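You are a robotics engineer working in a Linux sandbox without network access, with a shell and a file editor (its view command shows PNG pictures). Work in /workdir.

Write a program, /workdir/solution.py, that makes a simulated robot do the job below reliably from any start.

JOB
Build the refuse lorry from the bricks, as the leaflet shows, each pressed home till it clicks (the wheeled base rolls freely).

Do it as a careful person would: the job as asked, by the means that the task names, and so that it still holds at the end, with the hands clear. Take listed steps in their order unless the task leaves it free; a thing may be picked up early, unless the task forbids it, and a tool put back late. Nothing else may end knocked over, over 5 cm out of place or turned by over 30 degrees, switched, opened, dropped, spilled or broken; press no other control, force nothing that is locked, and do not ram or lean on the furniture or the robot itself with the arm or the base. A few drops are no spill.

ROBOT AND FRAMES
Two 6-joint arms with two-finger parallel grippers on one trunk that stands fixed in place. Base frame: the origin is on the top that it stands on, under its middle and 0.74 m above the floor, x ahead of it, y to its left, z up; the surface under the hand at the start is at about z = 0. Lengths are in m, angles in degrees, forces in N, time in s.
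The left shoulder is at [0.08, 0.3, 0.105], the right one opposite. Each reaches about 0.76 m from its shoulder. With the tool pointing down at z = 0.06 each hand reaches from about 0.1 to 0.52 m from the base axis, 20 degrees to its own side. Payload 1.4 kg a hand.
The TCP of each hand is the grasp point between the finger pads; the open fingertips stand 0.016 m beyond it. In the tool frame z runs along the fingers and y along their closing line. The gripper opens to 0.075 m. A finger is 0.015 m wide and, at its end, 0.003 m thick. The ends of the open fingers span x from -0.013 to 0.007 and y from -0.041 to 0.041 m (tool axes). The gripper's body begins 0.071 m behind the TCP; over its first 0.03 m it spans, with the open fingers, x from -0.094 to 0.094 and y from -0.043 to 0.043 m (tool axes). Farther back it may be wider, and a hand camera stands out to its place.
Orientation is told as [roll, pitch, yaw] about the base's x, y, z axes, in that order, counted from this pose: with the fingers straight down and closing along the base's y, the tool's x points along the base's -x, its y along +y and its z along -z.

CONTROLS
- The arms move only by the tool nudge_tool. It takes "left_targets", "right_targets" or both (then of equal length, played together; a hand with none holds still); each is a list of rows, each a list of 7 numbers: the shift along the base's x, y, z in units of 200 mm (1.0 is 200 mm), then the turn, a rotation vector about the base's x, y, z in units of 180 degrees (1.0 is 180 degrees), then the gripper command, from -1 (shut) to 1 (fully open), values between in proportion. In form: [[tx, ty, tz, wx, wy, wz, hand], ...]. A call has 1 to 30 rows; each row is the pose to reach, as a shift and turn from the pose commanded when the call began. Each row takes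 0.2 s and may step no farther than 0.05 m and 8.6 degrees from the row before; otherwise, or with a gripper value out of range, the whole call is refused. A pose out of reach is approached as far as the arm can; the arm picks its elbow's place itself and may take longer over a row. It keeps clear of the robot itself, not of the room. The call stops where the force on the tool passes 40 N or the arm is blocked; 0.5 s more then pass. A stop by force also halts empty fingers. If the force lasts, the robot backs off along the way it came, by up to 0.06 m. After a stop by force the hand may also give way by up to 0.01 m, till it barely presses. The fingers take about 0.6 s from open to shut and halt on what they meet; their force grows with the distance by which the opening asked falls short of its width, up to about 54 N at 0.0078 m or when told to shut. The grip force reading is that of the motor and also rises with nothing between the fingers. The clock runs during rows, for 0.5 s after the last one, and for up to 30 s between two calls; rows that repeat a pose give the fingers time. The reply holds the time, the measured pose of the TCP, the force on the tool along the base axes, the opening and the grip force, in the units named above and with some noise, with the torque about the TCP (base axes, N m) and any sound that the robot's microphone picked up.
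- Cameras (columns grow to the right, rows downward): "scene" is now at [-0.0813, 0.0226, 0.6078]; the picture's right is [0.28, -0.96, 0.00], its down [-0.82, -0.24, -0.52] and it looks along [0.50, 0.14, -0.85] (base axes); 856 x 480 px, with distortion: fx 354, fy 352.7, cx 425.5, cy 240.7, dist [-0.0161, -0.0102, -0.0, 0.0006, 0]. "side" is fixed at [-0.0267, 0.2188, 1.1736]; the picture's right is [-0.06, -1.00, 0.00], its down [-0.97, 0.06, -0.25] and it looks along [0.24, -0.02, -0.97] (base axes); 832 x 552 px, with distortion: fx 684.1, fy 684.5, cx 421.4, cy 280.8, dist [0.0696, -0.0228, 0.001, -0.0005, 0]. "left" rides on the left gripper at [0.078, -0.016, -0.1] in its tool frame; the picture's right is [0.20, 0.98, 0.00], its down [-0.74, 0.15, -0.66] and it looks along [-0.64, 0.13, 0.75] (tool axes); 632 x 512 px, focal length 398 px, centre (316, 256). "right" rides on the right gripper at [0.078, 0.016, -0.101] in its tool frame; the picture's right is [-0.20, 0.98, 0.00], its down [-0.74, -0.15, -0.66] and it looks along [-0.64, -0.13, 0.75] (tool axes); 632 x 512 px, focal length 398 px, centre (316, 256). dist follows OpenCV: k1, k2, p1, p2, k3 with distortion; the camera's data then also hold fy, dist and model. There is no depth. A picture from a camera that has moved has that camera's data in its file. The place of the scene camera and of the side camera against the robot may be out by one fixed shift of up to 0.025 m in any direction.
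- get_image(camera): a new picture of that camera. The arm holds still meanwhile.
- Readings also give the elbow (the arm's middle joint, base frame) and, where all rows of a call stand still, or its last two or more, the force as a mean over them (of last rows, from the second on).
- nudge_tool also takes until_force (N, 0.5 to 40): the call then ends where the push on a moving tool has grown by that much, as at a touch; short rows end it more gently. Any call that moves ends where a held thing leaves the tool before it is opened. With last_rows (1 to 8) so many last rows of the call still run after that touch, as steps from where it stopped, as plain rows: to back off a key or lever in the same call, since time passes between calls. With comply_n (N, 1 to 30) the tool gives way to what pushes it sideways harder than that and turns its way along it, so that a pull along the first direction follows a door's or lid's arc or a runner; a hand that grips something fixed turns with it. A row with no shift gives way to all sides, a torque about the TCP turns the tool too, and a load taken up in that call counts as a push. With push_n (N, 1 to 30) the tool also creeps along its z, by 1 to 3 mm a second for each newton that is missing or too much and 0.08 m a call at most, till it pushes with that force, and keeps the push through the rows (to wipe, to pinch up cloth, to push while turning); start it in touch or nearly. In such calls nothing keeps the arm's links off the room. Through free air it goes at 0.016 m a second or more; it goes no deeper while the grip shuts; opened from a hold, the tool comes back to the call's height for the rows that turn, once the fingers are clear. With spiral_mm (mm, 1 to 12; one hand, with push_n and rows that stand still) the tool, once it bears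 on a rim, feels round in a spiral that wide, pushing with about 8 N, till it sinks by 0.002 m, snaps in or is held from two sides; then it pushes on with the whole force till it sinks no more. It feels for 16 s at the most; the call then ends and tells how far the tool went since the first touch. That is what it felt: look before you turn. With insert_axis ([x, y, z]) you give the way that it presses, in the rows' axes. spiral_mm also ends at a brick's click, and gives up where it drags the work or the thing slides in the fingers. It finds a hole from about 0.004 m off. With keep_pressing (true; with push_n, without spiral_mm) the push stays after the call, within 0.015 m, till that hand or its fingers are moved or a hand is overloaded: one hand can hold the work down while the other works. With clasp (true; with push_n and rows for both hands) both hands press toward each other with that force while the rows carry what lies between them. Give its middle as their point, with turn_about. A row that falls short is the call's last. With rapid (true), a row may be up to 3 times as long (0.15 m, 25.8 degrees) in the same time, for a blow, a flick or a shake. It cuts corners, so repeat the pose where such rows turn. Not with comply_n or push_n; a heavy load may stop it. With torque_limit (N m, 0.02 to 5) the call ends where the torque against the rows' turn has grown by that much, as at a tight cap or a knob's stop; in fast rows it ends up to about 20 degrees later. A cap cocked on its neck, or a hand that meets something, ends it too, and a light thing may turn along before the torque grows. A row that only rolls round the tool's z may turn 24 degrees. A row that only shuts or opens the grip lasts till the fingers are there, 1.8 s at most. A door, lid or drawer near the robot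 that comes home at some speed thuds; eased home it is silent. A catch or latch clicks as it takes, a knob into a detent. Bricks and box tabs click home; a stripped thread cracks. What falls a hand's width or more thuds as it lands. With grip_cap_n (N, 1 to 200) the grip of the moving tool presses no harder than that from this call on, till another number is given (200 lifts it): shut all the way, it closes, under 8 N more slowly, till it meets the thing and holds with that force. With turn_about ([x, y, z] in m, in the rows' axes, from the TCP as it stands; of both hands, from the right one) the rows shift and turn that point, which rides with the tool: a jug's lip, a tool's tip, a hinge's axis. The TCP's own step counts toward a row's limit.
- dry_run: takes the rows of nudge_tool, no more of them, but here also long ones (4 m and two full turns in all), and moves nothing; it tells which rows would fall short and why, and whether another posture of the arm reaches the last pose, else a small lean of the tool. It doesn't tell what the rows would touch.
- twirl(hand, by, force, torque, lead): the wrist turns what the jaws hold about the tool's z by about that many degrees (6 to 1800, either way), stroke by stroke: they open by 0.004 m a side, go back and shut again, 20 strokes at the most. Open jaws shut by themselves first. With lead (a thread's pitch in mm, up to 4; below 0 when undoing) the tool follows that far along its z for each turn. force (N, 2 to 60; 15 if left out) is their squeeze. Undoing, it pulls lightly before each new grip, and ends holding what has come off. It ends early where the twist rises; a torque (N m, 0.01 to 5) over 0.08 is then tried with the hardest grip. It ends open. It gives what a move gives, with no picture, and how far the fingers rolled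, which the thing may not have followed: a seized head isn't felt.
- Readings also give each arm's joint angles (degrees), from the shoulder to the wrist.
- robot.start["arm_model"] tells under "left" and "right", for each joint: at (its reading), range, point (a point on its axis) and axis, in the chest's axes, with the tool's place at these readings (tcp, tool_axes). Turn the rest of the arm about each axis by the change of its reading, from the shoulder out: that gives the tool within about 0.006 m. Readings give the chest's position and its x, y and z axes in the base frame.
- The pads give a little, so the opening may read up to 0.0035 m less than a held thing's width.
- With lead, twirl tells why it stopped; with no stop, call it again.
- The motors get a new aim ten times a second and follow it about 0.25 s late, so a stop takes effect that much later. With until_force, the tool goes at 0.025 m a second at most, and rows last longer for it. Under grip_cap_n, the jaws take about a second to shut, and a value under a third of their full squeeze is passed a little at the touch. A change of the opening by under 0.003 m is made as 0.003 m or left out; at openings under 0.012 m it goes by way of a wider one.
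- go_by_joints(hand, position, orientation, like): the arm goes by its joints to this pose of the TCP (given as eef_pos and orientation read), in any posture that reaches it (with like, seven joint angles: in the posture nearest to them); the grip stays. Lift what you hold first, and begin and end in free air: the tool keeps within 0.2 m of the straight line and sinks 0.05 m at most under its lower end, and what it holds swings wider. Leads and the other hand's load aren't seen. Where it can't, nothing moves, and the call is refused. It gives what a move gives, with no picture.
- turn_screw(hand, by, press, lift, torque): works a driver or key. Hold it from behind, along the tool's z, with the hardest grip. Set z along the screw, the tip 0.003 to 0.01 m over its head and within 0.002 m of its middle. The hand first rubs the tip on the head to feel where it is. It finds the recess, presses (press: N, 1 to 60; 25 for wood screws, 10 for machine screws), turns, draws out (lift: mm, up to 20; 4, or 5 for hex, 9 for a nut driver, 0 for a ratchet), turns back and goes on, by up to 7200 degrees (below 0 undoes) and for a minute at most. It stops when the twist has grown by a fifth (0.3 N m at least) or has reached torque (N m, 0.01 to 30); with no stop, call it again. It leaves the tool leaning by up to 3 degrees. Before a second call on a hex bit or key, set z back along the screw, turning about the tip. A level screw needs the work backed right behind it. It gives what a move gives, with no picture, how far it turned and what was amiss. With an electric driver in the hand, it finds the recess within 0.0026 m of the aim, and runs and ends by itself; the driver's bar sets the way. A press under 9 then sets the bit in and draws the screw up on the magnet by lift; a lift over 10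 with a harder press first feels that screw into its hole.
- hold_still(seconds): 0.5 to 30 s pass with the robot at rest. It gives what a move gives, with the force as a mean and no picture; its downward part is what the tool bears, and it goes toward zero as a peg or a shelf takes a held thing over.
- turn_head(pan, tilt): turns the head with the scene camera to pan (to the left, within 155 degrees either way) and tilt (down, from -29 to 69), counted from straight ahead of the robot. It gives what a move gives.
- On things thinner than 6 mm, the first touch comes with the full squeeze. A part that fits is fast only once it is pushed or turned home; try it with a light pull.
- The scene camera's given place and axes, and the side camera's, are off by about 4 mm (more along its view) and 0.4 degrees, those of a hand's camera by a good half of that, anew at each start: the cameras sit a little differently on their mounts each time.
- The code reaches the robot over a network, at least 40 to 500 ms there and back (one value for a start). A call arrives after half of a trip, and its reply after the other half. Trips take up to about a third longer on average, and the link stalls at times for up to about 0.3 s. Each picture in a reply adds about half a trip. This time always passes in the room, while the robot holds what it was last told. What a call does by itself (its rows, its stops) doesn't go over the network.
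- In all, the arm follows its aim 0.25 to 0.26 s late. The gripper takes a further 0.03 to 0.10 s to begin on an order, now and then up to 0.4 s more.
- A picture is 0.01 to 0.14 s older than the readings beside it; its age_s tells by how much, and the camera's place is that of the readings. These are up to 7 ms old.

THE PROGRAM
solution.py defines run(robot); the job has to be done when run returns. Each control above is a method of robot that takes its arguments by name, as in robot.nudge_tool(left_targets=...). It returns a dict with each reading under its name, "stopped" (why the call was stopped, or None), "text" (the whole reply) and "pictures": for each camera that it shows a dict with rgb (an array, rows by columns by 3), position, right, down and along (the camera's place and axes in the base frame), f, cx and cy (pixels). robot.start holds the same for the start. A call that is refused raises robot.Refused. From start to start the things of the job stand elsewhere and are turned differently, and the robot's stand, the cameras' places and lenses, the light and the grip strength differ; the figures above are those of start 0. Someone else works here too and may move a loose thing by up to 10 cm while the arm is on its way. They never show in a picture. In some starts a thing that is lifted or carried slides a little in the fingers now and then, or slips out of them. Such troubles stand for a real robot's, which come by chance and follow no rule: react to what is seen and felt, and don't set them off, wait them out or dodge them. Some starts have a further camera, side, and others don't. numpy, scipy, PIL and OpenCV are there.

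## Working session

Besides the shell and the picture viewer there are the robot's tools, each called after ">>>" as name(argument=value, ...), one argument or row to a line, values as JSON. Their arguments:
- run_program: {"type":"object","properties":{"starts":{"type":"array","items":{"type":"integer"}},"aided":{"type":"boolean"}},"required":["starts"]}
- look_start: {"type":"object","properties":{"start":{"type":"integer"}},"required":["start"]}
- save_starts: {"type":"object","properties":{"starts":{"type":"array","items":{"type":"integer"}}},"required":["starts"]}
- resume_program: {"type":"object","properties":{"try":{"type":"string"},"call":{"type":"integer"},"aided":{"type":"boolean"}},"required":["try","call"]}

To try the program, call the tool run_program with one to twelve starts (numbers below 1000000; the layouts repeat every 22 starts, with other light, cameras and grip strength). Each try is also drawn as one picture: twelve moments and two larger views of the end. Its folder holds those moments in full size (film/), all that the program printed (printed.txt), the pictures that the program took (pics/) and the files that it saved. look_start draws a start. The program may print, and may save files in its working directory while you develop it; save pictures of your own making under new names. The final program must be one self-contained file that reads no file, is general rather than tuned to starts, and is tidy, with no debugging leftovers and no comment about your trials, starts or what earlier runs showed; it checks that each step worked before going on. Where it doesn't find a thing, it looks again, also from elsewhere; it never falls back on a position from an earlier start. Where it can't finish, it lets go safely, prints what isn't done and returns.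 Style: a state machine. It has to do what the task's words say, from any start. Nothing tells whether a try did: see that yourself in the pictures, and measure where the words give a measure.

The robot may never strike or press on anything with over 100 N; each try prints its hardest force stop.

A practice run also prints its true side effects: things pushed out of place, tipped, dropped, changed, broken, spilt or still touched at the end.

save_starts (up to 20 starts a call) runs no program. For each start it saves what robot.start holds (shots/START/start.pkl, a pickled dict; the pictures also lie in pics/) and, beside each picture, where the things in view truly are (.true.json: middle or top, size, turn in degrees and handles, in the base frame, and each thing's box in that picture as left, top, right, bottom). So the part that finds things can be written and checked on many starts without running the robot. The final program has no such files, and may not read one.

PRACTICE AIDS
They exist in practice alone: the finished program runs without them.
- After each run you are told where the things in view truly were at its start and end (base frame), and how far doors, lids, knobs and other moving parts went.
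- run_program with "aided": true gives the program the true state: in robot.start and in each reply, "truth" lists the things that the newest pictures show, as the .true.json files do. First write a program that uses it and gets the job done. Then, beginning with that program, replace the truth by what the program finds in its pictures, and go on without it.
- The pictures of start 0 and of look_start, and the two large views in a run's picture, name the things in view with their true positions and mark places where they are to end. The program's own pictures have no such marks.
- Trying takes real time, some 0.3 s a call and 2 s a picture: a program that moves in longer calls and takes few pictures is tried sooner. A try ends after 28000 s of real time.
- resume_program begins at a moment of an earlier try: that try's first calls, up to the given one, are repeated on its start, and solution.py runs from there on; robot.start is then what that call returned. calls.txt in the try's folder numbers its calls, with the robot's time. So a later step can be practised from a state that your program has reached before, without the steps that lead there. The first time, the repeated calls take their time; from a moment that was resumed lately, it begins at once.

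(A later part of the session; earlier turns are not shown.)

```bash
cd /workdir && cat dev/src/10_geometry.py dev/src/20_parts.py dev/src/30_vision.py
```

```text
"""Builds the refuse lorry of the leaflet from the loose bricks on the table."""
import itertools
from collections import Counter
from functools import cached_property

import cv2
import numpy as np
from scipy.linalg import block_diag
from scipy.spatial import ConvexHull
from scipy.spatial.transform import Rotation

MM = 0.001
DEG = np.pi / 180
UP = np.array([0.0, 0.0, 1.0])
DOWN = np.diag([-1.0, 1.0, -1.0])


# ---------------------------------------------------------------- geometry

def rx(a):
    c, s = np.cos(a), np.sin(a)
    return np.array([[1, 0, 0], [0, c, -s], [0, s, c]])


def ry(a):
    c, s = np.cos(a), np.sin(a)
    return np.array([[c, 0, s], [0, 1, 0], [-s, 0, c]])


def rz(a):
    c, s = np.cos(a), np.sin(a)
    return np.array([[c, -s, 0], [s, c, 0], [0, 0, 1]])


def pose(rotation=None, place=(0, 0, 0)):
    T = np.eye(4)
    if rotation is not None:
        T[:3, :3] = rotation
    T[:3, 3] = place
    return T


def shift(x=0.0, y=0.0, z=0.0):
    return pose(None, (x, y, z))


def flat(x, y, yaw):
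    return pose(rz(yaw), (x, y, 0))


def flat_terms(T):
    return np.array([T[0, 3], T[1, 3], np.arctan2(T[1, 0], T[0, 0])])


def inv(T):
    return pose(T[:3, :3].T, -T[:3, :3].T @ T[:3, 3])


def apply(T, points):
    return np.asarray(points) @ T[:3, :3].T + T[:3, 3]


def rotvec(R):
    return Rotation.from_matrix(R).as_rotvec()


def exp6(x):
    return pose(cv2.Rodrigues(np.array(x[3:], float))[0], x[:3])


def log6(T):
    return np.r_[T[:3, 3], rotvec(T[:3, :3])]


def adjoint(T):
    """Carries a small motion (shift, turn) from the frame T into T's parent."""
    R, p = T[:3, :3], T[:3, 3]
    A = np.zeros((6, 6))
    A[:3, :3] = A[3:, 3:] = R
    A[:3, 3:] = np.array([[0, -p[2], p[1]], [p[2], 0, -p[0]], [-p[1], p[0], 0]]) @ R
    return A


def bearing(v):
    return np.arctan2(v[1], v[0])


def wrap(a, period=2 * np.pi):
    return (a + period / 2) % period - period / 2


def unit(v):
    return v / (np.linalg.norm(v, axis=-1, keepdims=True) + 1e-12)


def between(A, B, t):
    """The pose a share t of the way from A to B."""
    return A @ exp6(log6(inv(A) @ B) * t)


class Solid:
    """A convex body, kept as its corners and its bounding planes."""

    def __init__(self, corners, planes=None):
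        self.corners = np.asarray(corners, float)
        if planes is None:
            planes = np.unique(ConvexHull(self.corners).equations.round(6), axis=0)
        self.planes = planes

    def moved(self, T):
        normals = self.planes[:, :3] @ T[:3, :3].T
        return Solid(apply(T, self.corners), np.c_[normals, self.planes[:, 3] - normals @ T[:3, 3]])

    def distance(self, points):
        """How far the points lie outside (a lower bound); negative inside."""
        return (points @ self.planes[:, :3].T + self.planes[:, 3]).max(-1)

    def hides(self, points, eye, grow):
        room = grow - (points @ self.planes[:, :3].T + self.planes[:, 3])
        rate = (eye - points) @ self.planes[:, :3].T
        t = room / np.where(np.abs(rate) < 1e-12, 1e-12, rate)
        return np.where(rate < 0, t, 0).max(1) < np.where(rate >= 0, t, 1).min(1)


def box(low, high):
    corners = np.array(list(itertools.product(*zip(low, high))), float)
    return Solid(corners, np.c_[np.r_[np.eye(3), -np.eye(3)], np.r_[np.negative(high), low]])


def box_round(points, margin=0.0):
    return box(np.min(points, axis=0) - margin, np.max(points, axis=0) + margin)


class Obstacles:
    """Solids with six planes at most, each with a margin, against which balls are tested all at once."""

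    def __init__(self, *groups):
        self.planes = np.array([np.resize(solid.planes, (6, 4)) - [0, 0, 0, margin]
                                for solids, margin in groups for solid in solids])

    def distance(self, points):
        return (self.planes[..., :3] @ points.T + self.planes[..., 3:]).max(1).min(0)

    def clearance(self, balls):
        return (self.distance(balls[:, :3]) - balls[:, 3]).min()

# ---------------------------------------------------------------- the parts and the leaflet's steps

PITCH, BRICK, PLATE, DECK = 16 * MM, 19.2 * MM, 6.4 * MM, 31.6 * MM
STUD, STUD_OUTER, STUD_INNER, SEAM = 4.3 * MM, 4.6 * MM, 2.9 * MM, 0.25 * MM


class Shape:
    """Sample points on a thing's edges, and the convex bodies it is made of.

    Its origin is the middle of its underside, and x runs along its length.
    """

    def __init__(self):
        self.points, self.tangents, self.brighter = np.zeros((3, 0, 3))
        self.solids, self.studs = [], []

    def add(self, points, tangents, brighter=0.0):
        self.points = np.r_[self.points, points]
        self.tangents = np.r_[self.tangents, np.broadcast_to(tangents, points.shape)]
        self.brighter = np.r_[self.brighter, np.broadcast_to(brighter, points.shape)]

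    def line(self, a, b):
        count = max(1, int(np.linalg.norm(b - a) / (1.5 * MM)))
        self.add(a + np.outer((np.arange(count) + 0.5) / count, b - a), unit(b - a))

    def loop(self, corners):
        for a, b in zip(corners, np.roll(corners, 1, axis=0)):
            self.line(a, b)

    def ring(self, T, radius, count, outside=0):
        """A circle round the z axis of T; outside is +1 or -1 where that side is brighter or darker."""
        a = (np.arange(count) + 0.5) * 2 * np.pi / count
        out = np.c_[np.cos(a), np.sin(a), 0 * a] @ T[:3, :3].T
        self.add(T[:3, 3] + radius * out, np.cross(T[:3, 2], out), outside * out)
        return T[:3, 3] + radius * out

    def prism(self, half_length, profile):
        ends = [np.array([[s * half_length, y, z] for y, z in profile]) for s in (-1, 1)]
        for end in ends:
            self.loop(end)
        for a, b in zip(*ends):
            self.line(a, b)
        self.solids.append(Solid(np.vstack(ends)))

    def block(self, half_length, half_width, low, high):
        self.prism(half_length, [(-half_width, low), (half_width, low), (half_width, high), (-half_width, high)])

    def cylinder(self, T, radius, low, high, count):
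        rims = [self.ring(T @ shift(z=z), radius, count)[::count // 16] for z in (low, high)]
        self.solids.append(Solid(np.vstack(rims)))

    def stud_grid(self, columns, rows, z, y=0.0):
        for i, j in itertools.product(range(columns), range(rows)):
            top = shift((i - (columns - 1) / 2) * PITCH, y + (j - (rows - 1) / 2) * PITCH, z + STUD)
            self.ring(top, STUD_INNER, 12, 1)
            self.ring(top, STUD_OUTER, 12, -1)
            self.studs.append(top[:3, 3])

    def corners(self):
        return np.vstack([solid.corners for solid in self.solids] + self.studs)

    def joined(self, other, T):
        """This shape with another one set on it at T; edges that end up buried are left out."""
        whole = Shape()
        solids = [s.moved(T) for s in other.solids]
        keep = np.min([s.distance(self.points) for s in solids], axis=0) > -1 * MM
        whole.add(self.points[keep], self.tangents[keep], self.brighter[keep])
        points = apply(T, other.points)
        fresh = np.min([s.distance(points) for s in self.solids], axis=0) > 0.5 * MM
        whole.add(points[fresh], other.tangents[fresh] @ T[:3, :3].T, other.brighter[fresh] @ T[:3, :3].T)
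        whole.solids = self.solids + solids
        whole.studs = [p for p in self.studs if min(s.distance(p) for s in solids) > 0]
        whole.studs += [apply(T, p) for p in other.studs]
        return whole


class Kind:
    """A sort of part: its colour, size, shape and the turn after which it looks the same."""

    def __init__(self, name, colour, columns, rows, height, form="brick"):
        self.name, self.colour, self.height, self.form = name, colour, height, form
        self.length, self.width = columns * PITCH, rows * PITCH
        self.period = 2 * np.pi if form == "slope" else np.pi / 2 if columns == rows else np.pi
        self.shape = shape = Shape()
        x, y = self.length / 2 - SEAM, self.width / 2 - SEAM
        if form == "slope":
            shape.prism(x, [(-y, SEAM), (y, SEAM), (y, height), (0, height), (-y, PLATE)])
        elif form == "round":
            shape.cylinder(pose(), x - 0.15 * MM, SEAM, height, 64)
        elif form == "base":
            shape.block(x, y, height - 9.8 * MM, height)
            for along, side in itertools.product((-1, 1), (-1, 1)):
                axle = pose(rx(-side * np.pi / 2), (along * 49 * MM, 0, 13.8 * MM))
                shape.cylinder(axle, 13.6 * MM, 33.6 * MM, 46.4 * MM, 16)
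        else:
            shape.block(x, y, SEAM, height)
        if form == "slope":
            shape.stud_grid(columns, 1, height, PITCH / 2)
        elif form != "tile":
            shape.stud_grid(columns, rows, height)


BASE = Kind("wheeled base", "dark", 8, 4, DECK, "base")
GREEN = Kind("green 2x4 brick", "green", 4, 2, BRICK)
SLOPE = Kind("green sloped brick", "green", 4, 2, BRICK, "slope")
BLACK_PLATE = Kind("black plate", "dark", 4, 2, PLATE)
WHITE_PLATE = Kind("white plate", "pale", 4, 2, PLATE)
WINDOW = Kind("window frame", "pale", 4, 1, 2 * BRICK, "window")
ORANGE = Kind("orange 2x4 brick", "orange", 4, 2, BRICK)
ORANGE_SLIM = Kind("orange 1x4 brick", "orange", 4, 1, BRICK)
ORANGE_PLATE = Kind("orange plate", "orange", 4, 2, PLATE)
GREY_TILE = Kind("grey tile", "pale", 4, 2, PLATE, "tile")
BLUE = Kind("blue 2x2 brick", "blue", 2, 2, BRICK)
BEACON = Kind("yellow round brick", "yellow", 2, 2, BRICK, "round")
YELLOW_TILE = Kind("yellow tile", "yellow", 2, 2, PLATE, "tile")
KINDS = [BASE, GREEN, SLOPE, BLACK_PLATE, WHITE_PLATE, WINDOW, ORANGE, ORANGE_SLIM, ORANGE_PLATE,
         GREY_TILE, BLUE, BEACON, YELLOW_TILE]


class Slot:
    """A part's place in the lorry: in studs from the middle of the base, in plates above its deck, and its turn."""

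    def __init__(self, step, kind, x, y, level, turn):
        self.step, self.kind = step, kind
        self.pose = pose(rz(turn * DEG), (x * PITCH, y * PITCH, DECK + level * PLATE))
        self.camera_side = np.array([-np.sign(x), -float(x == 0), 0])

    def pose_for(self, seat):
        """Of the part's equivalent poses, the one that has the hand's camera over the lorry's middle."""
        turns = np.arange(0, 2 * np.pi - 0.1, self.kind.period)
        return max((self.pose @ flat(0, 0, turn) for turn in turns),
                   key=lambda T: (T @ inv(seat))[:3, 0] @ self.camera_side)

    def open_side(self):
        """The level direction away from the parts that already stand beside this one; nil where none do."""
        body = box_round(apply(self.pose, self.kind.shape.solids[0].corners), np.array([1, 1, -1]) * MM).corners
        for built in LEAFLET[:LEAFLET.index(self)]:
            corners = apply(built.pose, built.kind.shape.solids[0].corners)
            if (corners.min(0) < body.max(0)).all() and (corners.max(0) > body.min(0)).all():
                return unit((self.pose - built.pose)[:3, 3] * np.abs(self.camera_side))
        return np.zeros(3)


# The cab is at +x and the building arm at -y.
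LEAFLET = [Slot(*entry) for entry in (
    (2, GREEN, 0, -1, 0, 0), (2, GREEN, 0, 1, 0, 0),
    (3, BLACK_PLATE, -3, 0, 0, 90), (3, BLACK_PLATE, 3, 0, 0, 90),
    (4, ORANGE, 3, 0, 1, 90), (4, WHITE_PLATE, 1, 0, 3, 90), (4, WHITE_PLATE, -1, 0, 3, 90),
    (5, GREEN, 0, -1, 4, 0), (5, GREEN, 0, 1, 4, 0),
    (6, SLOPE, -1, 0, 7, -90), (6, GREEN, 1, 0, 7, 90),
    (7, ORANGE_SLIM, 2.5, 0, 4, 90), (7, ORANGE_SLIM, 2.5, 0, 7, 90), (7, WINDOW, 3.5, 0, 4, 90),
    (8, GREY_TILE, 1, 0, 10, 90), (8, ORANGE_PLATE, 3, 0, 10, 90),
    (9, BLUE, -3, 0, 1, 90), (9, BLUE, -3, 0, 4, 90),
    (10, YELLOW_TILE, -3, 0, 7, 90), (10, BEACON, 3, 0, 11, 90))]


# ---------------------------------------------------------------- fitting shapes to pictures

class Fit:
    """A shape's pose in a camera's frame, what the picture tells of it, and how well the edges agree."""

    def __init__(self, seen, information=np.zeros((6, 6)), tension=np.zeros(6), score=0.0, count=0, share=0.0):
        self.seen, self.information, self.tension = seen, information, tension
        self.score, self.count, self.share = score, count, share

    def evidence(self):
        return self.count * (self.score - 0.5)

    def pull(self, expected):
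        """The picture's own measure of the way from an expected pose, times the information."""
        return self.tension + self.information @ log6(inv(expected) @ self.seen)


def camera_pose(picture):
    u, _, v = np.linalg.svd(np.c_[picture["right"], picture["down"], picture["along"]])
    return pose(u @ v, picture["position"])


def grown(mask, pixels):
    return cv2.dilate(mask.astype(np.uint8), np.ones((2 * pixels + 1,) * 2)) > 0


class View:
    """One picture, free of distortion, with the means to tell its colours and fit shapes to its edges."""

    MARGIN = 100

    def __init__(self, picture):
        self.focal = picture["f"]
        self.centre = np.array([picture["cx"], picture["cy"]]) - 0.5
        self.rgb = np.ascontiguousarray(picture["rgb"])
        self.height, self.width = self.rgb.shape[:2]
        if picture.get("dist") is not None:
            ideal = np.array([[self.focal, 0, self.centre[0]], [0, self.focal, self.centre[1]], [0, 0, 1]])
            real = ideal.copy()
            real[1, 1] = picture.get("fy", self.focal)
            self.rgb = cv2.undistort(self.rgb, real, np.array(picture["dist"], float), None, ideal)
        self.camera = camera_pose(picture)
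        self.smooth = cv2.GaussianBlur(self.rgb.astype(np.float32), (0, 0), 0.7) + 25
        self.last_row = self.height - 4
        self.screens = []

    def project(self, points):
        return points[..., :2] / np.maximum(points[..., 2:], 1e-3) * self.focal + self.centre

    def rays(self, pixels):
        pixels = np.asarray(pixels, float)
        return np.concatenate([(pixels - self.centre) / self.focal, np.ones_like(pixels[..., :1])], -1)

    def on_level(self, pixels, z=0.0):
        rays = self.rays(pixels) @ self.camera[:3, :3].T
        return self.camera[:3, 3] + rays * (z - self.camera[2, 3]) / np.minimum(rays[..., 2:], -1e-3)

    def sample(self, image, points, camera=None):
        """The image's values where it shows these points of the room; 0 for points out of view."""
        pixels = self.project(apply(inv(self.camera if camera is None else camera), points))
        inside = (pixels >= 0).all(-1) & (pixels < [self.width - 1, self.last_row]).all(-1)
        pixels = np.round(pixels * inside[..., None]).astype(int)
        return image[pixels[..., 1], pixels[..., 0]] * inside

    def outline(self, points):
        return cv2.convexHull(np.clip(self.project(points), -2000, 2000).round().astype(np.int32))

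    def silhouette(self, points):
        """The mask of the hull of some points in the camera's frame."""
        mask = np.zeros((self.height, self.width), np.uint8)
        return cv2.fillConvexPoly(mask, self.outline(points), 1) > 0

    @cached_property
    def colours(self):
        """A mask for each colour, told by how it differs from the pale green of the table."""
        red, green, blue = cv2.split(np.log(cv2.GaussianBlur(self.smooth, (0, 0), 0.8) - 17))
        traits = [green - (red + blue) / 2, red - blue, red - green, (red + green + blue) / 3]
        likely = ((traits[0] > 0.05) & (traits[0] < 0.2) & (traits[3] > 4.2))[::4, ::4]
        usual = [np.median(trait[::4, ::4][likely]) for trait in traits] if likely.sum() > 200 else [0.1, 0, -0.1, 5]
        tint, warmth, redness, light = (trait - np.float32(value) for trait, value in zip(traits, usual))
        warm, cold = warmth > 0.6, (warmth < -0.5) & (warmth < redness - 0.3)
        orange = warm & (redness - 0.1 > 0.24 * warmth)
        verdant = (tint > 0.25) & ~warm & ~cold
        plain = ((tint < -0.05) | (light < -1.1)) & ~grown(warm | cold | verdant, 2)
        return {"orange": orange, "yellow": warm & ~orange, "blue": cold, "green": verdant, "plain": plain,
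                "dark": plain & (light < -0.8), "pale": plain & (light >= -0.8),
                "table": (tint > -0.05) & (tint < 0.15) & (np.abs(warmth) < 0.3) & (light > -1.1)}

    @cached_property
    def unscreened(self):
        """The mask of what the hand, and what it holds, leave open."""
        hidden = np.zeros((self.height, self.width), bool)
        hidden[self.last_row:] = True
        for solid in self.screens:
            hidden |= self.silhouette(solid.corners)
        return ~grown(hidden, 14)

    def visible(self, shape, seen, screens=()):
        """The samples of a shape that nothing screens, and how many face the camera in all."""
        eye = inv(seen)[:3, 3]
        index = np.arange(len(shape.points))
        for solid in shape.solids:
            index = index[~solid.hides(shape.points[index], eye, -0.15 * MM)]
        if shape.studs:
            index = index[~behind_studs(shape.points[index], np.array(shape.studs), eye)]
        facing = len(index)
        pixels = self.project(apply(seen, shape.points[index]))
        index = index[(pixels > 3).all(1) & (pixels < [self.width - 4, self.last_row]).all(1)]
        for solid in list(self.screens) + list(screens):
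            index = index[~solid.hides(apply(seen, shape.points[index]), np.zeros(3), 1 * MM)]
        return index, facing

    def edges_near(self, shape, index, seen, reach):
        """For each sample: its point, the edge's normal, the way to the nearest edge, and its strength."""
        points = apply(seen, shape.points[index])
        pixels = self.project(points)
        along = unit(self.project(points + shape.tangents[index] @ seen[:3, :3].T * 1e-4) - pixels)
        normals = np.c_[-along[:, 1], along[:, 0]]
        brighter = self.project(points + shape.brighter[index] @ seen[:3, :3].T * 1e-4) - pixels
        sign = np.sign((brighter * normals).sum(1))[:, None]
        steps = np.arange(-reach - 1, reach + 1.01, 0.5)
        grid = (pixels[:, None] + steps[None, :, None] * normals[:, None]).astype(np.float32)
        profile = cv2.remap(self.smooth, grid[..., 0], grid[..., 1], cv2.INTER_CUBIC, borderMode=cv2.BORDER_REPLICATE)
        profile /= profile.mean(1, keepdims=True)
        change, steps = profile[:, 2:] - profile[:, :-2], steps[1:-1]
        slope = np.where(sign != 0, np.maximum(change.sum(2) * sign / 3 ** 0.5, 0), np.linalg.norm(change, axis=2))
        peaks = (slope[:, 1:-1] >= slope[:, :-2]) & (slope[:, 1:-1] > slope[:, 2:])
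        merit = peaks * np.sqrt(slope[:, 1:-1]) * np.exp(-(steps[1:-1] / reach) ** 2)
        best, row = merit.argmax(1) + 1, np.arange(len(index))
        before, top, after = slope[row, best - 1], slope[row, best], slope[row, best + 1]
        strength = (merit.max(1) > 0) * top ** 2 / (top ** 2 + 0.05 ** 2)
        offset = steps[best] + 0.25 * (before - after) / np.minimum(before - 2 * top + after, -1e-6)
        return points, normals, np.where(strength > 0, offset, 0), strength

    def fit(self, shape, seen, expected, spread, screens=(), reaches=(5, 4, 3, 2, 2)):
        """Pulls a shape from a first pose on to the picture's edges, given an expected pose and its covariance."""
        weight = np.linalg.inv(spread)
        for turn, reach in enumerate(reaches):
            if turn in (0, len(reaches) - 2):
                index, facing = self.visible(shape, seen, screens)
                if len(index) < 25:
                    return Fit(seen)
            points, normals, offset, strength = self.edges_near(shape, index, seen, reach)
            pull = np.c_[normals, -(normals * points[:, :2]).sum(1) / points[:, 2]] * self.focal / points[:, 2:]
            pull = pull @ seen[:3, :3]
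            J = np.c_[pull, np.cross(shape.points[index], pull)]
            step, home = np.zeros(6), log6(inv(seen) @ expected)
            for _ in range(3):
                trust = 0.25 * strength / (1 + ((offset - J @ step) / (0.25 * reach)) ** 2)
                information = J.T @ (J * trust[:, None])
                step = np.linalg.solve(information + weight, J.T @ (trust * offset) + weight @ home)
            seen = seen @ exp6(step)
        score = np.mean(strength * np.exp(-((offset - J @ step) / 1.2) ** 2))
        return Fit(seen, information, weight @ (step - home), score, len(index), len(index) / facing)

    @cached_property
    def edge_maps(self):
        """Edge strength in eight directions, at half size and with a blank margin."""
        tone = np.log(self.smooth)
        gx, gy = cv2.Sobel(tone, -1, 1, 0) / 8, cv2.Sobel(tone, -1, 0, 1) / 8
        xx, xy, yy = (np.einsum("ijk,ijk->ij", a, b) for a, b in ((gx, gx), (gx, gy), (gy, gy)))
        scale = 1 / (xx + yy + 0.04 ** 2)
        cos, sin, total = (xx - yy) * scale, 2 * xy * scale, (xx + yy) * scale
        maps = []
        for a in np.arange(8, dtype=np.float32) * np.float32(np.pi / 4):
            strength = np.maximum(cos * np.cos(a) + sin * np.sin(a) - 0.3 * total, 0) / 0.7
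            strength = cv2.dilate(strength, np.ones((3, 3)))
            maps.append(np.pad(cv2.resize(strength, None, fx=0.5, fy=0.5, interpolation=cv2.INTER_AREA), self.MARGIN))
        return np.array(maps, np.float32)

    def slide(self, shape, seen, reach, screens=()):
        """Slides a shape across the picture, up to reach pixels, to where it covers most edges."""
        radius = int(min(reach, 180) / 2)
        index, _ = self.visible(shape, seen, screens)
        if len(index) < 25:
            return 0.0, seen
        index = index[np.linspace(0, len(index) - 1, min(300, len(index))).astype(int)]
        points = apply(seen, shape.points[index])
        pixels = self.project(points)
        along = self.project(points + shape.tangents[index] @ seen[:3, :3].T * 1e-4) - pixels
        bins = np.round(np.arctan2(along[:, 0], -along[:, 1]) / (np.pi / 8)).astype(int) % 8
        size = 2 * radius + 1
        votes = np.zeros((size, size), np.float32)
        for b, (u, v) in zip(bins, np.round((pixels - 0.5) / 2).astype(int) + self.MARGIN - radius):
            votes += self.edge_maps[b, v:v + size, u:u + size]
        v, u = np.unravel_index(votes.argmax(), votes.shape)
        middle = pixels.mean(0)
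        old, new = unit(self.rays(middle)), unit(self.rays(middle + 2 * np.array([u - radius, v - radius])))
        return votes.max() / len(index), exp6(np.r_[0, 0, 0, np.cross(old, new)]) @ seen


def behind_studs(points, tops, eye):
    """Which points the studs with these tops hide from the eye."""
    rays = eye - points
    rise = np.maximum(rays[:, 2:], 1e-6)
    low = np.maximum((tops[:, 2] - STUD - points[:, 2:]) / rise, 0)
    high = (tops[:, 2] - points[:, 2:]) / rise
    gap = tops[None, :, :2] - points[:, None, :2]
    nearest = (gap * rays[:, None, :2]).sum(2) / ((rays[:, :2] ** 2).sum(1, keepdims=True) + 1e-12)
    miss = gap - np.clip(nearest, low, np.maximum(high, low))[..., None] * rays[:, None, :2]
    return (((miss ** 2).sum(2) < STUD_OUTER ** 2) & (high * rise > 0.3 * MM)).any(1)
```

```bash
cd /workdir && cat dev/src/40_kinematics.py dev/src/44_room.py
```

```text
# ---------------------------------------------------------------- the arm's kinematics, bulk and calibration

# Joints: swing, shoulder, elbow, wrist pitch, wrist roll, twist.
# At zero the upper arm is upright, the forearm level and the tool points down.
LOWEST = np.array([-140, -86, -86, -176, -86, -116]) * DEG
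HIGHEST = np.array([140, 116, 76, -3, 86, 116]) * DEG
STIFFNESS = np.array([80.0, 80.0, 80.0, 10.0, 10.0, 10.0])
FRICTION_LAG = np.array([0.4, 0.95, 0.75, 0.62, 0.66, 0.6]) * DEG
UPPER_ARM, FOREARM = np.array([0, 0, 0.264]), np.array([0.245, 0, 0.06])
WRIST, HAND = np.array([0, 0, -0.074]), np.array([-0.044, 0, -0.1663])
SHOULDER_OUT = 0.02
TIP, OPENING = 16 * MM, 75 * MM


def chain(q, foot):
    """Points on the six joint axes, the axes, and the pose of the TCP."""
    swung = rz(q[0])
    shoulder = foot + swung[:, 0] * SHOULDER_OUT
    elbow = shoulder + swung @ ry(q[1]) @ UPPER_ARM
    wrist = elbow + swung @ ry(q[1] + q[2]) @ FOREARM
    pitched = swung @ ry(q[1] + q[2] + q[3])
    knuckle = wrist + pitched @ WRIST
    R = pitched @ rx(q[4]) @ rz(q[5])
    points = np.array([foot, shoulder, elbow, wrist, knuckle, knuckle])
    axes = np.array([UP, swung[:, 1], swung[:, 1], swung[:, 1], pitched[:, 0], R[:, 2]])
    return points, axes, pose(R @ DOWN, knuckle + R @ HAND)


def forward(q, foot):
    return chain(q, foot)[2]


def jacobian(q, foot, point):
    points, axes, _ = chain(q, foot)
    return np.vstack([np.cross(axes, point - points).T, axes.T])


def inverse(T, foot):
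    """The joint angles for a pose of the TCP, or None where it is beyond the arm's length."""
    R = T[:3, :3] @ DOWN
    knuckle = T[:3, 3] - R @ HAND - foot
    swing = np.arctan2(knuckle[1], knuckle[0])
    R = rz(-swing) @ R
    pitch = np.arctan2(R[0, 2], R[2, 2])
    out = np.hypot(knuckle[0], knuckle[1]) - SHOULDER_OUT - WRIST[2] * np.sin(pitch)
    high = knuckle[2] - WRIST[2] * np.cos(pitch)
    upper, fore, span = UPPER_ARM[2], np.hypot(FOREARM[0], FOREARM[2]), np.hypot(out, high)
    if not upper - fore < span < upper + fore:
        return None
    shoulder = np.arctan2(out, high) - np.arccos((upper ** 2 + span ** 2 - fore ** 2) / (2 * upper * span))
    elbow = np.arccos((span ** 2 - upper ** 2 - fore ** 2) / (2 * upper * fore)) - np.arctan2(FOREARM[0], FOREARM[2])
    return np.array([swing, shoulder, elbow, pitch - shoulder - elbow,
                     -np.arcsin(np.clip(R[1, 2], -1, 1)), np.arctan2(R[1, 0], R[1, 1])])


def finger_solids(gap):
    """The two fingers in the tool frame, each as a slim end and a thick root."""
    end = [(7, 0, 16), (7, 3, 16), (-7.5, 0, 16), (-7.5, 3, 16), (7, 0.5, -15), (7, 7, -15), (-31, 1, -15), (-31, 4, -15)]
    root = end[4:] + [(7, 3, -65), (7, 24, -65), (7, 24, -50), (-60, 3, -52), (-60, 12, -52), (-60, 3, -71), (-60, 20, -71)]
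    return [Solid(np.array(part) * [MM, side * MM, MM] + [0, side * gap / 2, 0])
            for side in (-1, 1) for part in (end, root)]


def fingertips():
    """The outline of the open fingers' ends, as the hand's camera sees it."""
    shape = Shape()
    for side in (-1, 1):
        outline = np.array([(6.3, 6.2, -4.1), (6.3, 2.6, 15.9), (5.4, 0.1, 15.7), (-5.1, -0.1, 15.2), (-23.8, 0.3, -5.7)])
        outline = outline * [MM, side * MM, MM] + [0, side * OPENING / 2, 0]
        for a, b in zip(outline, outline[1:]):
            shape.line(a, b)
    return shape


def hand_balls(gap, side):
    """Balls (x, y, z, radius) in the tool frame that fill the fingers, the gripper and the camera."""
    out = 1 if side == "right" else -1
    balls = [(x, y, -75, 22) for x in (-72, -43, -14) for y in (-24, 24)]
    balls += [(-44, 0, -110, 34), (-44, 0, -150, 34), (-44, 0, -185, 40)]
    balls += [(20, 10 * out, -100, 12), (48, 13 * out, -100, 12), (80, 16 * out, -103, 24)]
    blade = [(14, -6, 2), (7, -10, 2.5), (-1, -16, 3), (-10, -23, 4), (-21, -30, 6), (-37, -40, 9), (-56, -68, 14)]
    for (z, far, radius), sign in itertools.product(blade, (-1, 1)):
        balls += [(x, sign * (gap / MM / 2 + radius - 0.5), z, radius) for x in np.linspace(7 - radius, far, 4)]
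    return np.array(balls) * MM


def link_balls(points):
    """Balls along the upper arm and the forearm, given the points on the joint axes."""
    _, shoulder, elbow, wrist = points[:4]
    upper = [np.r_[shoulder + t * (elbow - shoulder), 0.045] for t in (0.5, 0.75, 1.0)]
    bulge = elbow + (wrist - elbow) * 0.2 + 0.035 * UP
    return np.array(upper + [np.r_[bulge + t * (wrist - bulge), 0.042] for t in (0, 0.33, 0.67, 1)])


def segment_distance(points, a, b):
    along = np.clip((points - a) @ (b - a) / ((b - a) @ (b - a)), 0, 1)
    return np.linalg.norm(points - a - np.outer(along, b - a), axis=1)


class Filter:
    """A Kalman filter over the errors of both arms and the places of all things."""

    def __init__(self):
        self.mean, self.covariance = np.zeros(0), np.zeros((0, 0))

    def add(self, mean, covariance):
        index = len(self.mean) + np.arange(len(mean))
        self.mean = np.r_[self.mean, mean]
        self.covariance = block_diag(self.covariance, covariance)
        return index

    def loosen(self, index, spread):
        self.covariance[index, index] += np.square(spread)

    def spread(self, index, slopes):
        return slopes @ self.covariance[np.ix_(index, index)] @ slopes.T

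    def update(self, index, slopes, spread, information, pull):
        """Takes in a measurement, in information form, of a deviation whose covariance was spread."""
        after = np.linalg.inv(information + np.linalg.inv(spread))
        gain = self.covariance[:, index] @ slopes.T @ np.linalg.inv(spread)
        self.mean += gain @ after @ pull
        self.covariance -= gain @ (spread - after) @ gain.T
        self.covariance = (self.covariance + self.covariance.T) / 2


class Calibration:
    """How the hand and its camera truly lie for given joint readings.

    The unknowns are the joints' offsets, their sag under the arm's weight and their play, a shift and
    a lean of the whole arm, and the camera's seat. They follow from sights of things that rest on the table.
    """

    JOINTS, SHIFT, LEAN, SEAT = slice(0, 15), slice(15, 18), slice(18, 20), slice(20, 26)
    SPREAD = np.r_[np.r_[1.5, 1.5, 1.5, 3, 3, 3, 0.7, 0.5, 0.5, [0.1] * 6] * DEG,
                   [2.5 * MM] * 3, [0.6 * DEG] * 2, [2.5 * MM] * 3, [0.3 * DEG] * 3]
    EXPECTED = np.r_[np.zeros(9), -0.18 * DEG, np.zeros(9), -0.8 * DEG, np.zeros(6)]
    DRIFT = np.r_[0, [0.02 * DEG] * 5, np.zeros(20)]
    JITTER = np.array([0.1, 0.1, 0.12, 0.15, 0.12, 0.1]) * DEG
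    FLOOR = np.array([0.3 * MM] * 3 + [0.15 * DEG] * 3)

    def __init__(self, estimate, foot, mount, first):
        self.estimate, self.stated_foot, self.stated_mount = estimate, foot, mount
        # The TCP itself is read nearly right in the first pose, which ties the shift to the joints' errors.
        tie = np.eye(len(self.SPREAD))
        tcp = forward(first, foot)[:3, 3]
        tie[self.SHIFT, self.JOINTS] = -jacobian(first, foot, tcp)[:3] @ self.terms(first, 0)
        tie[self.SHIFT, self.LEAN] = -adjoint(shift(*foot - tcp))[:3, 3:5]
        self.index = estimate.add(tie @ self.EXPECTED, tie @ np.diag(self.SPREAD ** 2) @ tie.T)
        self.fingers_seen = False

    @staticmethod
    def terms(q, slack):
        """The joint errors that each of the joints' unknowns brings about."""
        sag = np.zeros((6, 3))
        sag[1:4] = np.diag([np.sin(q[1]) - 0.4, np.cos(q[1] + q[2]) - 0.9, np.sin(q[1] + q[2] + q[3])])
        return np.hstack([np.eye(6), sag, np.eye(6) * slack])

    def error(self, q, slack=0.0):
        return self.terms(q, slack) @ self.estimate.mean[self.index[self.JOINTS]]

    def stand(self):
        """How the whole arm is shifted and leans."""
        mean = self.estimate.mean[self.index]
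        return shift(*self.stated_foot) @ exp6(np.r_[mean[self.SHIFT], mean[self.LEAN], 0]) @ shift(*-self.stated_foot)

    def mount(self):
        return self.stated_mount @ exp6(self.estimate.mean[self.index[self.SEAT]])

    def chain(self, q, slack=0.0):
        points, axes, T = chain(q + self.error(q, slack), self.stated_foot)
        stand = self.stand()
        return apply(stand, points), axes @ stand[:3, :3].T, stand @ T

    def tool(self, q, slack=0.0):
        return self.chain(q, slack)[2]

    def jacobian(self, q, point):
        points, axes, _ = self.chain(q)
        return np.vstack([np.cross(axes, point - points).T, axes.T])

    def readings_for(self, T):
        q = inverse(inv(self.stand()) @ T, self.stated_foot)
        return None if q is None else q - self.error(q - self.error(q))

    def learn_seat(self, view):
        """Where the open fingers show in a picture tells how the camera sits on the hand."""
        shape, expected, index = fingertips(), inv(self.mount()), self.index[self.SEAT]
        slopes = -adjoint(inv(expected))
        spread = self.estimate.spread(index, slopes) + np.diag(self.FLOOR ** 2)
        fit = view.fit(shape, view.slide(shape, expected, 30)[1], expected, spread + np.diag(self.FLOOR ** 2))
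        if fit.score > 0.8:
            self.estimate.update(index, slopes, spread, fit.information, fit.pull(expected))
            self.fingers_seen = True

    def effects(self, q, slack, seen):
        """How the unknowns shift a pose in the camera's frame, and the covariance of what they leave out."""
        place = self.tool(q, slack) @ self.mount() @ seen
        turn = np.kron(np.eye(2), place[:3, :3].T)
        by_joints = turn @ self.jacobian(q, place[:3, 3])
        noise = by_joints @ np.diag(self.JITTER ** 2) @ by_joints.T + np.diag(self.FLOOR ** 2)
        by_stand = adjoint(inv(place) @ shift(*self.stated_foot))[:, :5]
        return -np.c_[by_joints @ self.terms(q, slack), by_stand, adjoint(inv(seen))], noise


# ---------------------------------------------------------------- the room

class Trouble(Exception):
    """A step did not go as planned."""


class Room:
    """The table, the walls round it, the leaflet and the robot's own fixed parts, from the head's pictures."""

    CELL = 4 * MM
    LEAFLET_WIDTH, LEAFLET_DEPTH, LEAFLET_HEIGHT = 0.42, 0.149, 0.257

    def __init__(self, views, feet):
        self.views, self.feet = views, feet
        self.doubt = 30 * MM
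        self.plates = [box((-0.036, -0.101, 0), (0.036, 0.101, 0.01)).moved(shift(*foot[:2])) for foot in feet]
        self.mast = [box((-0.045, -0.045, 0), (0.045, 0.045, 0.09)), box((-0.03, -0.03, 0), (0.03, 0.03, 0.6)),
                     box((-0.17, -0.1, 0.5), (0.06, 0.1, 0.75))]
        self.measure()

    def is_table(self, points):
        return np.any([view.sample(view.colours["table"], points) for view in self.views], axis=0)

    def measure(self):
        axis = np.arange(-1.2, 1.2, self.CELL)
        grid = np.dstack(np.meshgrid(axis, axis, indexing="ij") + (np.zeros((len(axis),) * 2),))
        mask = cv2.morphologyEx(self.is_table(grid).astype(np.uint8), cv2.MORPH_OPEN, np.ones((4, 4)))
        _, labels, stats, _ = cv2.connectedComponentsWithStats(mask)
        largest = 1 + stats[1:, cv2.CC_STAT_AREA].argmax()
        points = grid[labels == largest]
        turn = wrap(cv2.minAreaRect(points[:, :2].astype(np.float32))[2] * DEG, np.pi / 2)
        self.frame = flat(0, 0, turn)
        self.low, self.high = np.percentile(apply(inv(self.frame), points), [0.1, 99.9], axis=0)
        self.fixtures = self.walls() + [self.find_leaflet()]

    def walls(self):
        """Every edge of the table counts as a wall, but for those at which the robot is mounted."""
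        own = apply(inv(self.frame), self.feet)
        walls = []
        for axis, sign in itertools.product((0, 1), (-1, 1)):
            edge = (self.high if sign > 0 else self.low)[axis]
            if sign > 0 or own[:, axis].min() - edge > 0.25:
                low, high = np.full(3, -2.0), np.full(3, 2.0)
                (low if sign > 0 else high)[axis] = edge
                walls.append(box(low, high).moved(self.frame))
        return walls

    def on_table(self, points, inset=0.0):
        local = apply(inv(self.frame), points)[..., :2]
        return ((local > self.low[:2] + inset) & (local < self.high[:2] - inset)).all(-1)

    def is_open(self, points, margin=0.0):
        """Which of these points on the table have nothing fixed within the margin."""
        fixed = Obstacles((self.fixtures + self.plates + self.mast, margin))
        level = points.reshape(-1, 3) * [1, 1, 0] + 5 * MM * UP
        return self.on_table(points, margin) & (fixed.distance(level) > 0).reshape(points.shape[:-1])

    def find_leaflet(self):
        """Its foot is the stretch of its width that has the table before it and hides the table behind it."""
        xs, ys = np.arange(0.15, 1.0, self.CELL), np.arange(-1.0, 1.0, self.CELL)
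        grid = np.dstack(np.meshgrid(xs, ys, indexing="ij") + (np.zeros((len(xs), len(ys))),))
        span = int(self.LEAFLET_WIDTH / self.CELL)
        best = (-1, None)
        for turn in np.arange(-30, 30.1, 1.0) * DEG:
            points = grid @ rz(turn).T
            table = self.is_table(points)
            hidden = ~table & self.on_table(points, 0.01)
            step = cv2.blur((table[:-2] & hidden[2:]).astype(np.float32), (span, 2))
            i, j = np.unravel_index(step.argmax(), step.shape)
            best = max(best, (step[i, j], pose(rz(turn), points[i + 1, j])), key=lambda found: found[0])
        if best[0] < 0.35:
            raise Trouble("the leaflet is not in sight")
        half = self.LEAFLET_WIDTH / 2 + 10 * MM
        side = [(-10 * MM, 0), (self.LEAFLET_DEPTH - 10 * MM, self.LEAFLET_HEIGHT), (0.3, self.LEAFLET_HEIGHT), (0.3, 0)]
        return Solid([(x, y, z) for x, z in side for y in (-half, half)]).moved(best[1])

    def register(self, things):
        """Shifts the head's camera so that the bright parts fall on their colours, then measures anew."""
        bright = [thing for thing in things if thing.kind.colour not in ("dark", "pale")]
        if len(bright) < 5:
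            return
        steps = np.arange(-33, 34, 3) * MM
        shifts = np.array(list(itertools.product(steps, repeat=3)))
        votes = np.zeros(len(shifts))
        for view, colour in itertools.product(self.views, {thing.kind.colour for thing in bright}):
            soft = cv2.GaussianBlur(view.colours[colour].astype(np.float32), (0, 0), 5)
            for thing in (thing for thing in bright if thing.kind.colour == colour):
                votes += view.sample(soft, apply(thing.place(), UP * thing.kind.height * 0.6) - shifts)
        for view in self.views:
            view.camera = shift(*shifts[votes.argmax()]) @ view.camera
        self.doubt = 6 * MM
        self.measure()
```

```bash
cd /workdir && cat dev/src/46_world.py dev/src/60_search.py
```

```text
# ---------------------------------------------------------------- the things on the table

class Thing:
    """A part, or the lorry, that rests on the table; rest is its pose over its spot there."""

    LOOSE = np.array([30 * MM, 30 * MM, 20 * DEG])

    def __init__(self, estimate, kind, place, rest=np.eye(4)):
        self.estimate, self.kind, self.shape, self.rest = estimate, kind, kind.shape, rest
        self.last_seen = 0
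        self.put(place, self.LOOSE)

    def spot(self):
        return flat(*self.estimate.mean[self.index])

    def place(self):
        return self.spot() @ self.rest

    def middle(self):
        return self.spot()[:3, 3]

    def top(self):
        return apply(self.rest, self.shape.corners())[:, 2].max()

    def put(self, place, spread):
        """Notes that the thing now lies about at this place."""
        self.anchor = flat_terms(place @ inv(self.rest))
        self.index = self.estimate.add(self.anchor, np.diag(np.square(spread)))

    def slopes(self):
        """How its three numbers move it in its own frame."""
        S = np.zeros((6, 3))
        S[:2, :2], S[5, 2] = rz(-self.estimate.mean[self.index[2]])[:2, :2], 1
        return adjoint(inv(self.rest)) @ S

    def bulk(self, spot=None):
        groups = [self.shape.corners()]
        if self.kind is BASE:
            groups = [BASE.shape.corners(), groups[0][np.abs(groups[0][:, 1]) < BASE.width / 2]]
        return [box_round(corners).moved(self.place() if spot is None else spot @ self.rest) for corners in groups]


def freedom(rest, roam):
    """The covariance, in its own frame, of a thing that may have slid by about roam and turned to match."""
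    A = adjoint(inv(rest))
    return A @ np.diag(np.square([roam, roam, 0, 0, 0, roam / 0.06])) @ A.T


class World:
    """What is known of the table: where the things are, and which spots still need a look."""

    RANGE, GOOD = 0.37, 0.6

    def __init__(self):
        self.estimate, self.things, self.room, self.looks = Filter(), [], None, 0
        self.stock = Counter([BASE] + [slot.kind for slot in LEAFLET])
        self.base_found, self.lost_lorry = False, None
        xs, ys = np.arange(-0.2, 0.85, 0.015), np.arange(-1.05, 1.05, 0.015)
        self.cells = np.array([(x, y, 0.0) for x in xs for y in ys])
        self.unseen = np.zeros(len(self.cells))

    def foretell(self, view, thing):
        """A thing's pose in the camera's frame, the unknowns that it hangs on, their slopes, and its noise."""
        view.camera = view.calibration.tool(view.q, view.slack) @ view.calibration.mount()
        seen = inv(view.camera) @ thing.place()
        slopes, noise = view.calibration.effects(view.q, view.slack, seen)
        # The swing's slope is taken at a fixed point, or the filter would think it can tell the swing's offset.
        lever = thing.anchor - view.calibration.stated_foot
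        slopes[:, 0] = thing.slopes() @ [lever[1], -lever[0], -1]
        return seen, np.r_[view.calibration.index, thing.index], np.c_[slopes, thing.slopes()], noise

    def screens(self, view, thing):
        return [solid.moved(inv(view.camera)) for other in self.things
                if other is not thing and np.linalg.norm(other.middle() - thing.middle()) < 0.15
                for solid in other.bulk()]

    def find(self, view, thing, roam=5 * MM, strain=0.0):
        """Fits a known thing near where it is thought to be; strain allows for an arm that bends under load."""
        seen, index, slopes, noise = self.foretell(view, thing)
        spread = self.estimate.spread(index, slopes) + noise + freedom(thing.rest, roam)
        spread += np.diag(np.square([strain] * 3 + [strain / 0.12] * 3))
        screens = self.screens(view, thing)
        reach = 2 * np.sqrt(np.trace(spread[:3, :3])) * view.focal / seen[2, 3]
        count = int(np.sqrt(np.trace(spread[3:, 3:])) / (3 * DEG))
        turns = [inv(thing.rest) @ flat(0, 0, i * 5 * DEG) @ thing.rest for i in range(-count, count + 1)]
        _, start = max((view.slide(thing.shape, seen @ turn, reach, screens) for turn in turns), key=lambda s: s[0])
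        return view.fit(thing.shape, start, seen, spread, screens)

    def off_by_a_stud(self, view, shape, fit, screens=()):
        """Rows of studs look alike: tries the fits one stud away, and goes on while one is better."""
        loose = np.diag(np.square([3 * MM] * 3 + [1 * DEG] * 3))
        for _ in range(3):
            starts = [fit.seen @ shift(x * PITCH, y * PITCH) for x, y in ((1, 0), (-1, 0), (0, 1), (0, -1))]
            rival = max((view.fit(shape, start, start, loose, screens, (3, 2)) for start in starts), key=lambda f: f.score)
            if rival.score <= fit.score:
                break
            fit = rival
        return fit

    def hunt(self, view, thing):
        """Fits a thing that has been lost, anywhere in the upper part of a picture and at any turn."""
        level, starts = thing.top() / 2, []
        for turn in np.arange(0, 2 * np.pi, 7.5 * DEG):
            pixel = np.array([view.width / 2, view.height / 4])
            for reach in (180, 40):
                seen = inv(view.camera) @ flat(*view.on_level(pixel, level)[:2], turn)
                score, slid = view.slide(thing.shape, seen, reach)
                pixel = view.project(apply(slid, UP * level))
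            starts.append((score, slid, seen))
        loose = freedom(thing.rest, 20 * MM) + np.diag(Calibration.FLOOR ** 2) * 25
        fits = [view.fit(thing.shape, slid, seen, loose) for _, slid, seen in sorted(starts, key=lambda s: -s[0])[:5]]
        return self.off_by_a_stud(view, thing.shape, max(fits, key=Fit.evidence))

    def absorb(self, view, thing, fit):
        """Learns from a sight. One that is out of line is put down to the thing having moved, then to the arm."""
        for attempt in range(5):
            seen, index, slopes, noise = self.foretell(view, thing)
            spread = self.estimate.spread(index, slopes) + noise * 4 ** max(attempt - 1, 0)
            deviation = np.linalg.solve(fit.information + np.linalg.inv(spread), fit.pull(seen))
            if deviation @ np.linalg.solve(spread, deviation) < 30:
                break
            if attempt == 0:
                thing.put(view.camera @ fit.seen, Thing.LOOSE)
            elif fit.score > 0.75 and fit.count > 150:
                self.estimate.loosen(view.calibration.index, Calibration.DRIFT * 15)
        self.estimate.update(index, slopes, spread, fit.information, fit.pull(seen))
        self.foretell(view, thing)
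        thing.last_seen = self.looks

    def survey(self, view):
        """Brings the map up to date with a picture from a hand's camera."""
        self.looks += 1
        self.estimate.loosen(view.calibration.index, Calibration.DRIFT)
        explained = np.zeros((view.height, view.width), bool)
        if self.lost_lorry is not None:
            fit = self.hunt(view, self.lost_lorry)
            if fit.score > self.GOOD + 0.05 and fit.share > 0.6:
                self.lost_lorry.put(view.camera @ fit.seen, Thing.LOOSE)
                self.things.append(self.lost_lorry)
                self.lost_lorry = None
        for thing in sorted(self.things, key=lambda thing: np.linalg.norm(thing.middle() - view.camera[:3, 3])):
            explained |= self.revisit(view, thing)
        pixels = np.dstack(np.meshgrid(np.arange(2, view.width, 4), np.arange(2, view.height, 4)))
        ground = view.on_level(pixels)
        near = np.linalg.norm(ground - view.camera[:3, 3], axis=2) < self.RANGE + 0.1
        usable = (near & self.room.is_open(ground, 2 * MM)).repeat(4, 0).repeat(4, 1)[:view.height, :view.width]
        usable &= view.unscreened
        for colour in ("green", "orange", "blue", "yellow", "plain"):
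            for blob in self.blobs(view, view.colours[colour] & usable & ~explained):
                explained |= self.recognise(view, blob, colour, usable & ~explained)
        self.drop_surplus()
        looked = view.sample(view.unscreened, self.cells) & (
            np.linalg.norm(self.cells - view.camera[:3, 3], axis=1) < self.RANGE)
        settled = view.sample(explained | ~grown(~view.colours["table"] & ~explained, 2), self.cells)
        self.unseen[looked] *= np.where(settled[looked], 0.0, 0.5)

    def revisit(self, view, thing):
        """Confirms a known thing, or forgets it if its place is bare. Returns the pixels that it explains."""
        seen = self.foretell(view, thing)[0]
        if seen[2, 3] < 0.05:
            return False
        mask = view.silhouette(apply(seen, thing.shape.corners()))
        shown = mask & view.unscreened
        if shown.sum() < 100 or np.linalg.norm(seen[:3, 3]) > self.RANGE:
            return grown(mask, 8)
        fit = self.find(view, thing)
        if thing.kind is BASE and fit.share > 0.6:
            fit = self.off_by_a_stud(view, thing.shape, fit, self.screens(view, thing))
        if fit.score > self.GOOD and fit.share > 0.45:
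            self.absorb(view, thing, fit)
            return grown(view.silhouette(apply(fit.seen, thing.shape.corners())), 4)
        whole = shown.sum() > 0.6 * cv2.contourArea(view.outline(apply(seen, thing.shape.corners())))
        if whole and thing.kind is not BASE:
            thing.last_seen = -1
            if view.colours["table"][shown].mean() > 0.7:
                self.forget(thing)
            return False
        return grown(mask, 4)

    def forget(self, thing):
        if thing in self.things:
            self.things.remove(thing)
        if thing.kind is BASE:
            self.lost_lorry = thing
        self.doubt(thing.middle(), 0.14)

    def doubt(self, point, radius):
        near = np.linalg.norm((self.cells - point)[:, :2], axis=1) < radius
        self.unseen[near & self.room.is_open(self.cells, 8 * MM)] = 1.0

    @staticmethod
    def blobs(view, mask):
        mask = cv2.morphologyEx(mask.astype(np.uint8), cv2.MORPH_CLOSE, np.ones((5, 5)))
        count, labels, stats, middles = cv2.connectedComponentsWithStats(
            cv2.morphologyEx(mask, cv2.MORPH_OPEN, np.ones((5, 5))))
        for label in range(1, count):
            distance = np.linalg.norm(view.on_level(middles[label]) - view.camera[:3, 3])
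            if distance < World.RANGE and stats[label, cv2.CC_STAT_AREA] * (distance / view.focal) ** 2 > 3e-4:
                yield labels == label

    def recognise(self, view, blob, colour, usable):
        """Tries each kind of that colour on a blob and takes the best into the map. Returns its pixels."""
        shades = {colour}
        if colour == "plain":
            shades = {"dark" if view.colours["dark"][blob].mean() > 0.3 else "pale"}
        guesses = [(self.guess(view, blob, usable, kind, rest), kind, rest)
                   for kind in KINDS if kind.colour in shades for rest in [np.eye(4)]
                   if self.stock[kind] and not (kind is BASE and self.base_found)]
        if not guesses:
            return False
        fit, kind, rest = max(guesses, key=lambda guess: guess[0].evidence())
        if kind is BASE:
            fit = self.off_by_a_stud(view, kind.shape, fit)
        if fit.score < self.GOOD + 0.05 or fit.share < 0.75:
            return False
        thing = Thing(self.estimate, kind, view.camera @ fit.seen, rest)
        self.absorb(view, thing, fit)
        self.things = [other for other in self.things
                       if other.kind is BASE or np.linalg.norm(other.middle() - thing.middle()) > 0.025]
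        self.things.append(thing)
        return grown(view.silhouette(apply(fit.seen, kind.shape.corners())), 4)

    def guess(self, view, blob, usable, kind, rest):
        """The best fit of one kind to a blob, starting from the turns at which their outlines agree."""
        corners = kind.shape.corners()
        x, y, width, height = cv2.boundingRect(blob.astype(np.uint8))
        x, y = max(x - 60, 0), max(y - 60, 0)
        window = np.s_[y:y + height + 120, x:x + width + 120]
        blob, usable = blob[window], usable[window]
        middle = view.on_level(np.argwhere(blob).mean(0)[::-1] + [x, y], apply(rest, corners)[:, 2].max() / 2)

        def overlap(seen):
            mask = cv2.fillConvexPoly(np.zeros(blob.shape, np.uint8), view.outline(apply(seen, corners)) - [x, y], 1)
            return np.count_nonzero(mask & blob) / np.count_nonzero(mask & usable | blob)

        poses = [inv(view.camera) @ flat(*middle[:2], turn) @ rest for turn in np.arange(0, kind.period, 7.5 * DEG)]
        overlaps = np.array([overlap(seen) for seen in poses])
        chosen = [poses[i] for i in np.argsort(-overlaps)[:12] if overlaps[i] > max(0.45, overlaps.max() - 0.12)]
        starts = sorted(((*view.slide(kind.shape, seen, 12), seen) for seen in chosen), key=lambda s: -s[0])
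        fits = [Fit(poses[0])]
        for _, start, seen in starts[:3]:
            slopes, noise = view.calibration.effects(view.q, view.slack, seen)
            spread = self.estimate.spread(view.calibration.index, slopes) + noise + freedom(rest, 20 * MM)
            fits.append(view.fit(kind.shape, start, seen, spread))
        return max((fit for fit in fits if fit.count == 0 or overlap(fit.seen) > 0.5), key=Fit.evidence)

    def drop_surplus(self):
        """Where a kind is in the map too often, one has been moved: the one seen longest ago goes."""
        for kind in KINDS:
            found = sorted((thing for thing in self.things if thing.kind is kind), key=lambda thing: -thing.last_seen)
            for thing in found[self.stock[kind]:]:
                self.things.remove(thing)

    def missing(self):
        return [kind for kind in KINDS if sum(thing.kind is kind for thing in self.things) < self.stock[kind]]


# ---------------------------------------------------------------- searching the table

class Scout:
    """Picks, for one arm, the poses from which its camera sees most of what still needs a look."""

    STANCES = [(0.22, 0.13, 15), (0.27, 0.15, -5), (0.36, 0.16, -12), (0.46, 0.15, -20), (0.55, 0.14, -30)]

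    def __init__(self, arm):
        self.arm, self.world = arm, arm.world
        poses = [pose(rz(swing * DEG) @ ry(pitch * DEG) @ rx(roll * DEG) @ rz(twist * DEG) @ DOWN,
                      arm.foot * [1, 1, 0] + rz(swing * DEG) @ [out, 0, high])
                 for swing in range(-120, 121, 15) for out, high, pitch in self.STANCES
                 for twist, roll in ((-90, -10), (-45, 10), (0, 0), (45, -10), (90, 10))]
        self.readings = np.array([q for q in map(arm.solve, poses) if q is not None])
        self.tries = np.zeros(len(self.readings))

    def covers(self, q, cells):
        local = apply(inv(self.arm.calibration.tool(q) @ self.arm.calibration.mount()), cells)
        across, down = np.abs(local[:, 0]) / local[:, 2], local[:, 1] / local[:, 2]
        framed = (across < 0.62) & (down > -0.48) & ((down < -0.15) | (across < 0.13) & (down < 0.2))
        return framed & (local[:, 2] > 0) & (np.linalg.norm(local, axis=1) < World.RANGE - 0.04)

    def best(self):
        """The gain and the number of the most telling pose that is free."""
        arm, wanted = self.arm, self.world.unseen > 0.01
        cells, weights = self.world.cells[wanted], self.world.unseen[wanted]
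        own = np.linalg.norm(cells - arm.foot, axis=1) < np.linalg.norm(cells - arm.other.foot, axis=1) + 0.1
        weights = weights * np.where(own, 1.0, 0.1)
        gains = np.array([weights[self.covers(q, cells)].sum() for q in self.readings]) * 0.2 ** self.tries
        gains /= 1 + np.abs((self.readings - arm.q) * [1, 1, 1, 0.3, 0.3, 0.3]).sum(1) / 3
        balls, obstacles = arm.balls(), arm.obstacles(15 * MM)
        for number in np.argsort(-gains):
            if arm.clearance(self.readings[number], balls, obstacles, Arm.FLOOR) > 5 * MM:
                return gains[number], number
        return 0.0, 0

    def visit(self, number):
        self.tries[number] += 1
        self.arm.other.park()
        self.arm.travel(self.readings[number])
        self.world.survey(self.arm.look())
```

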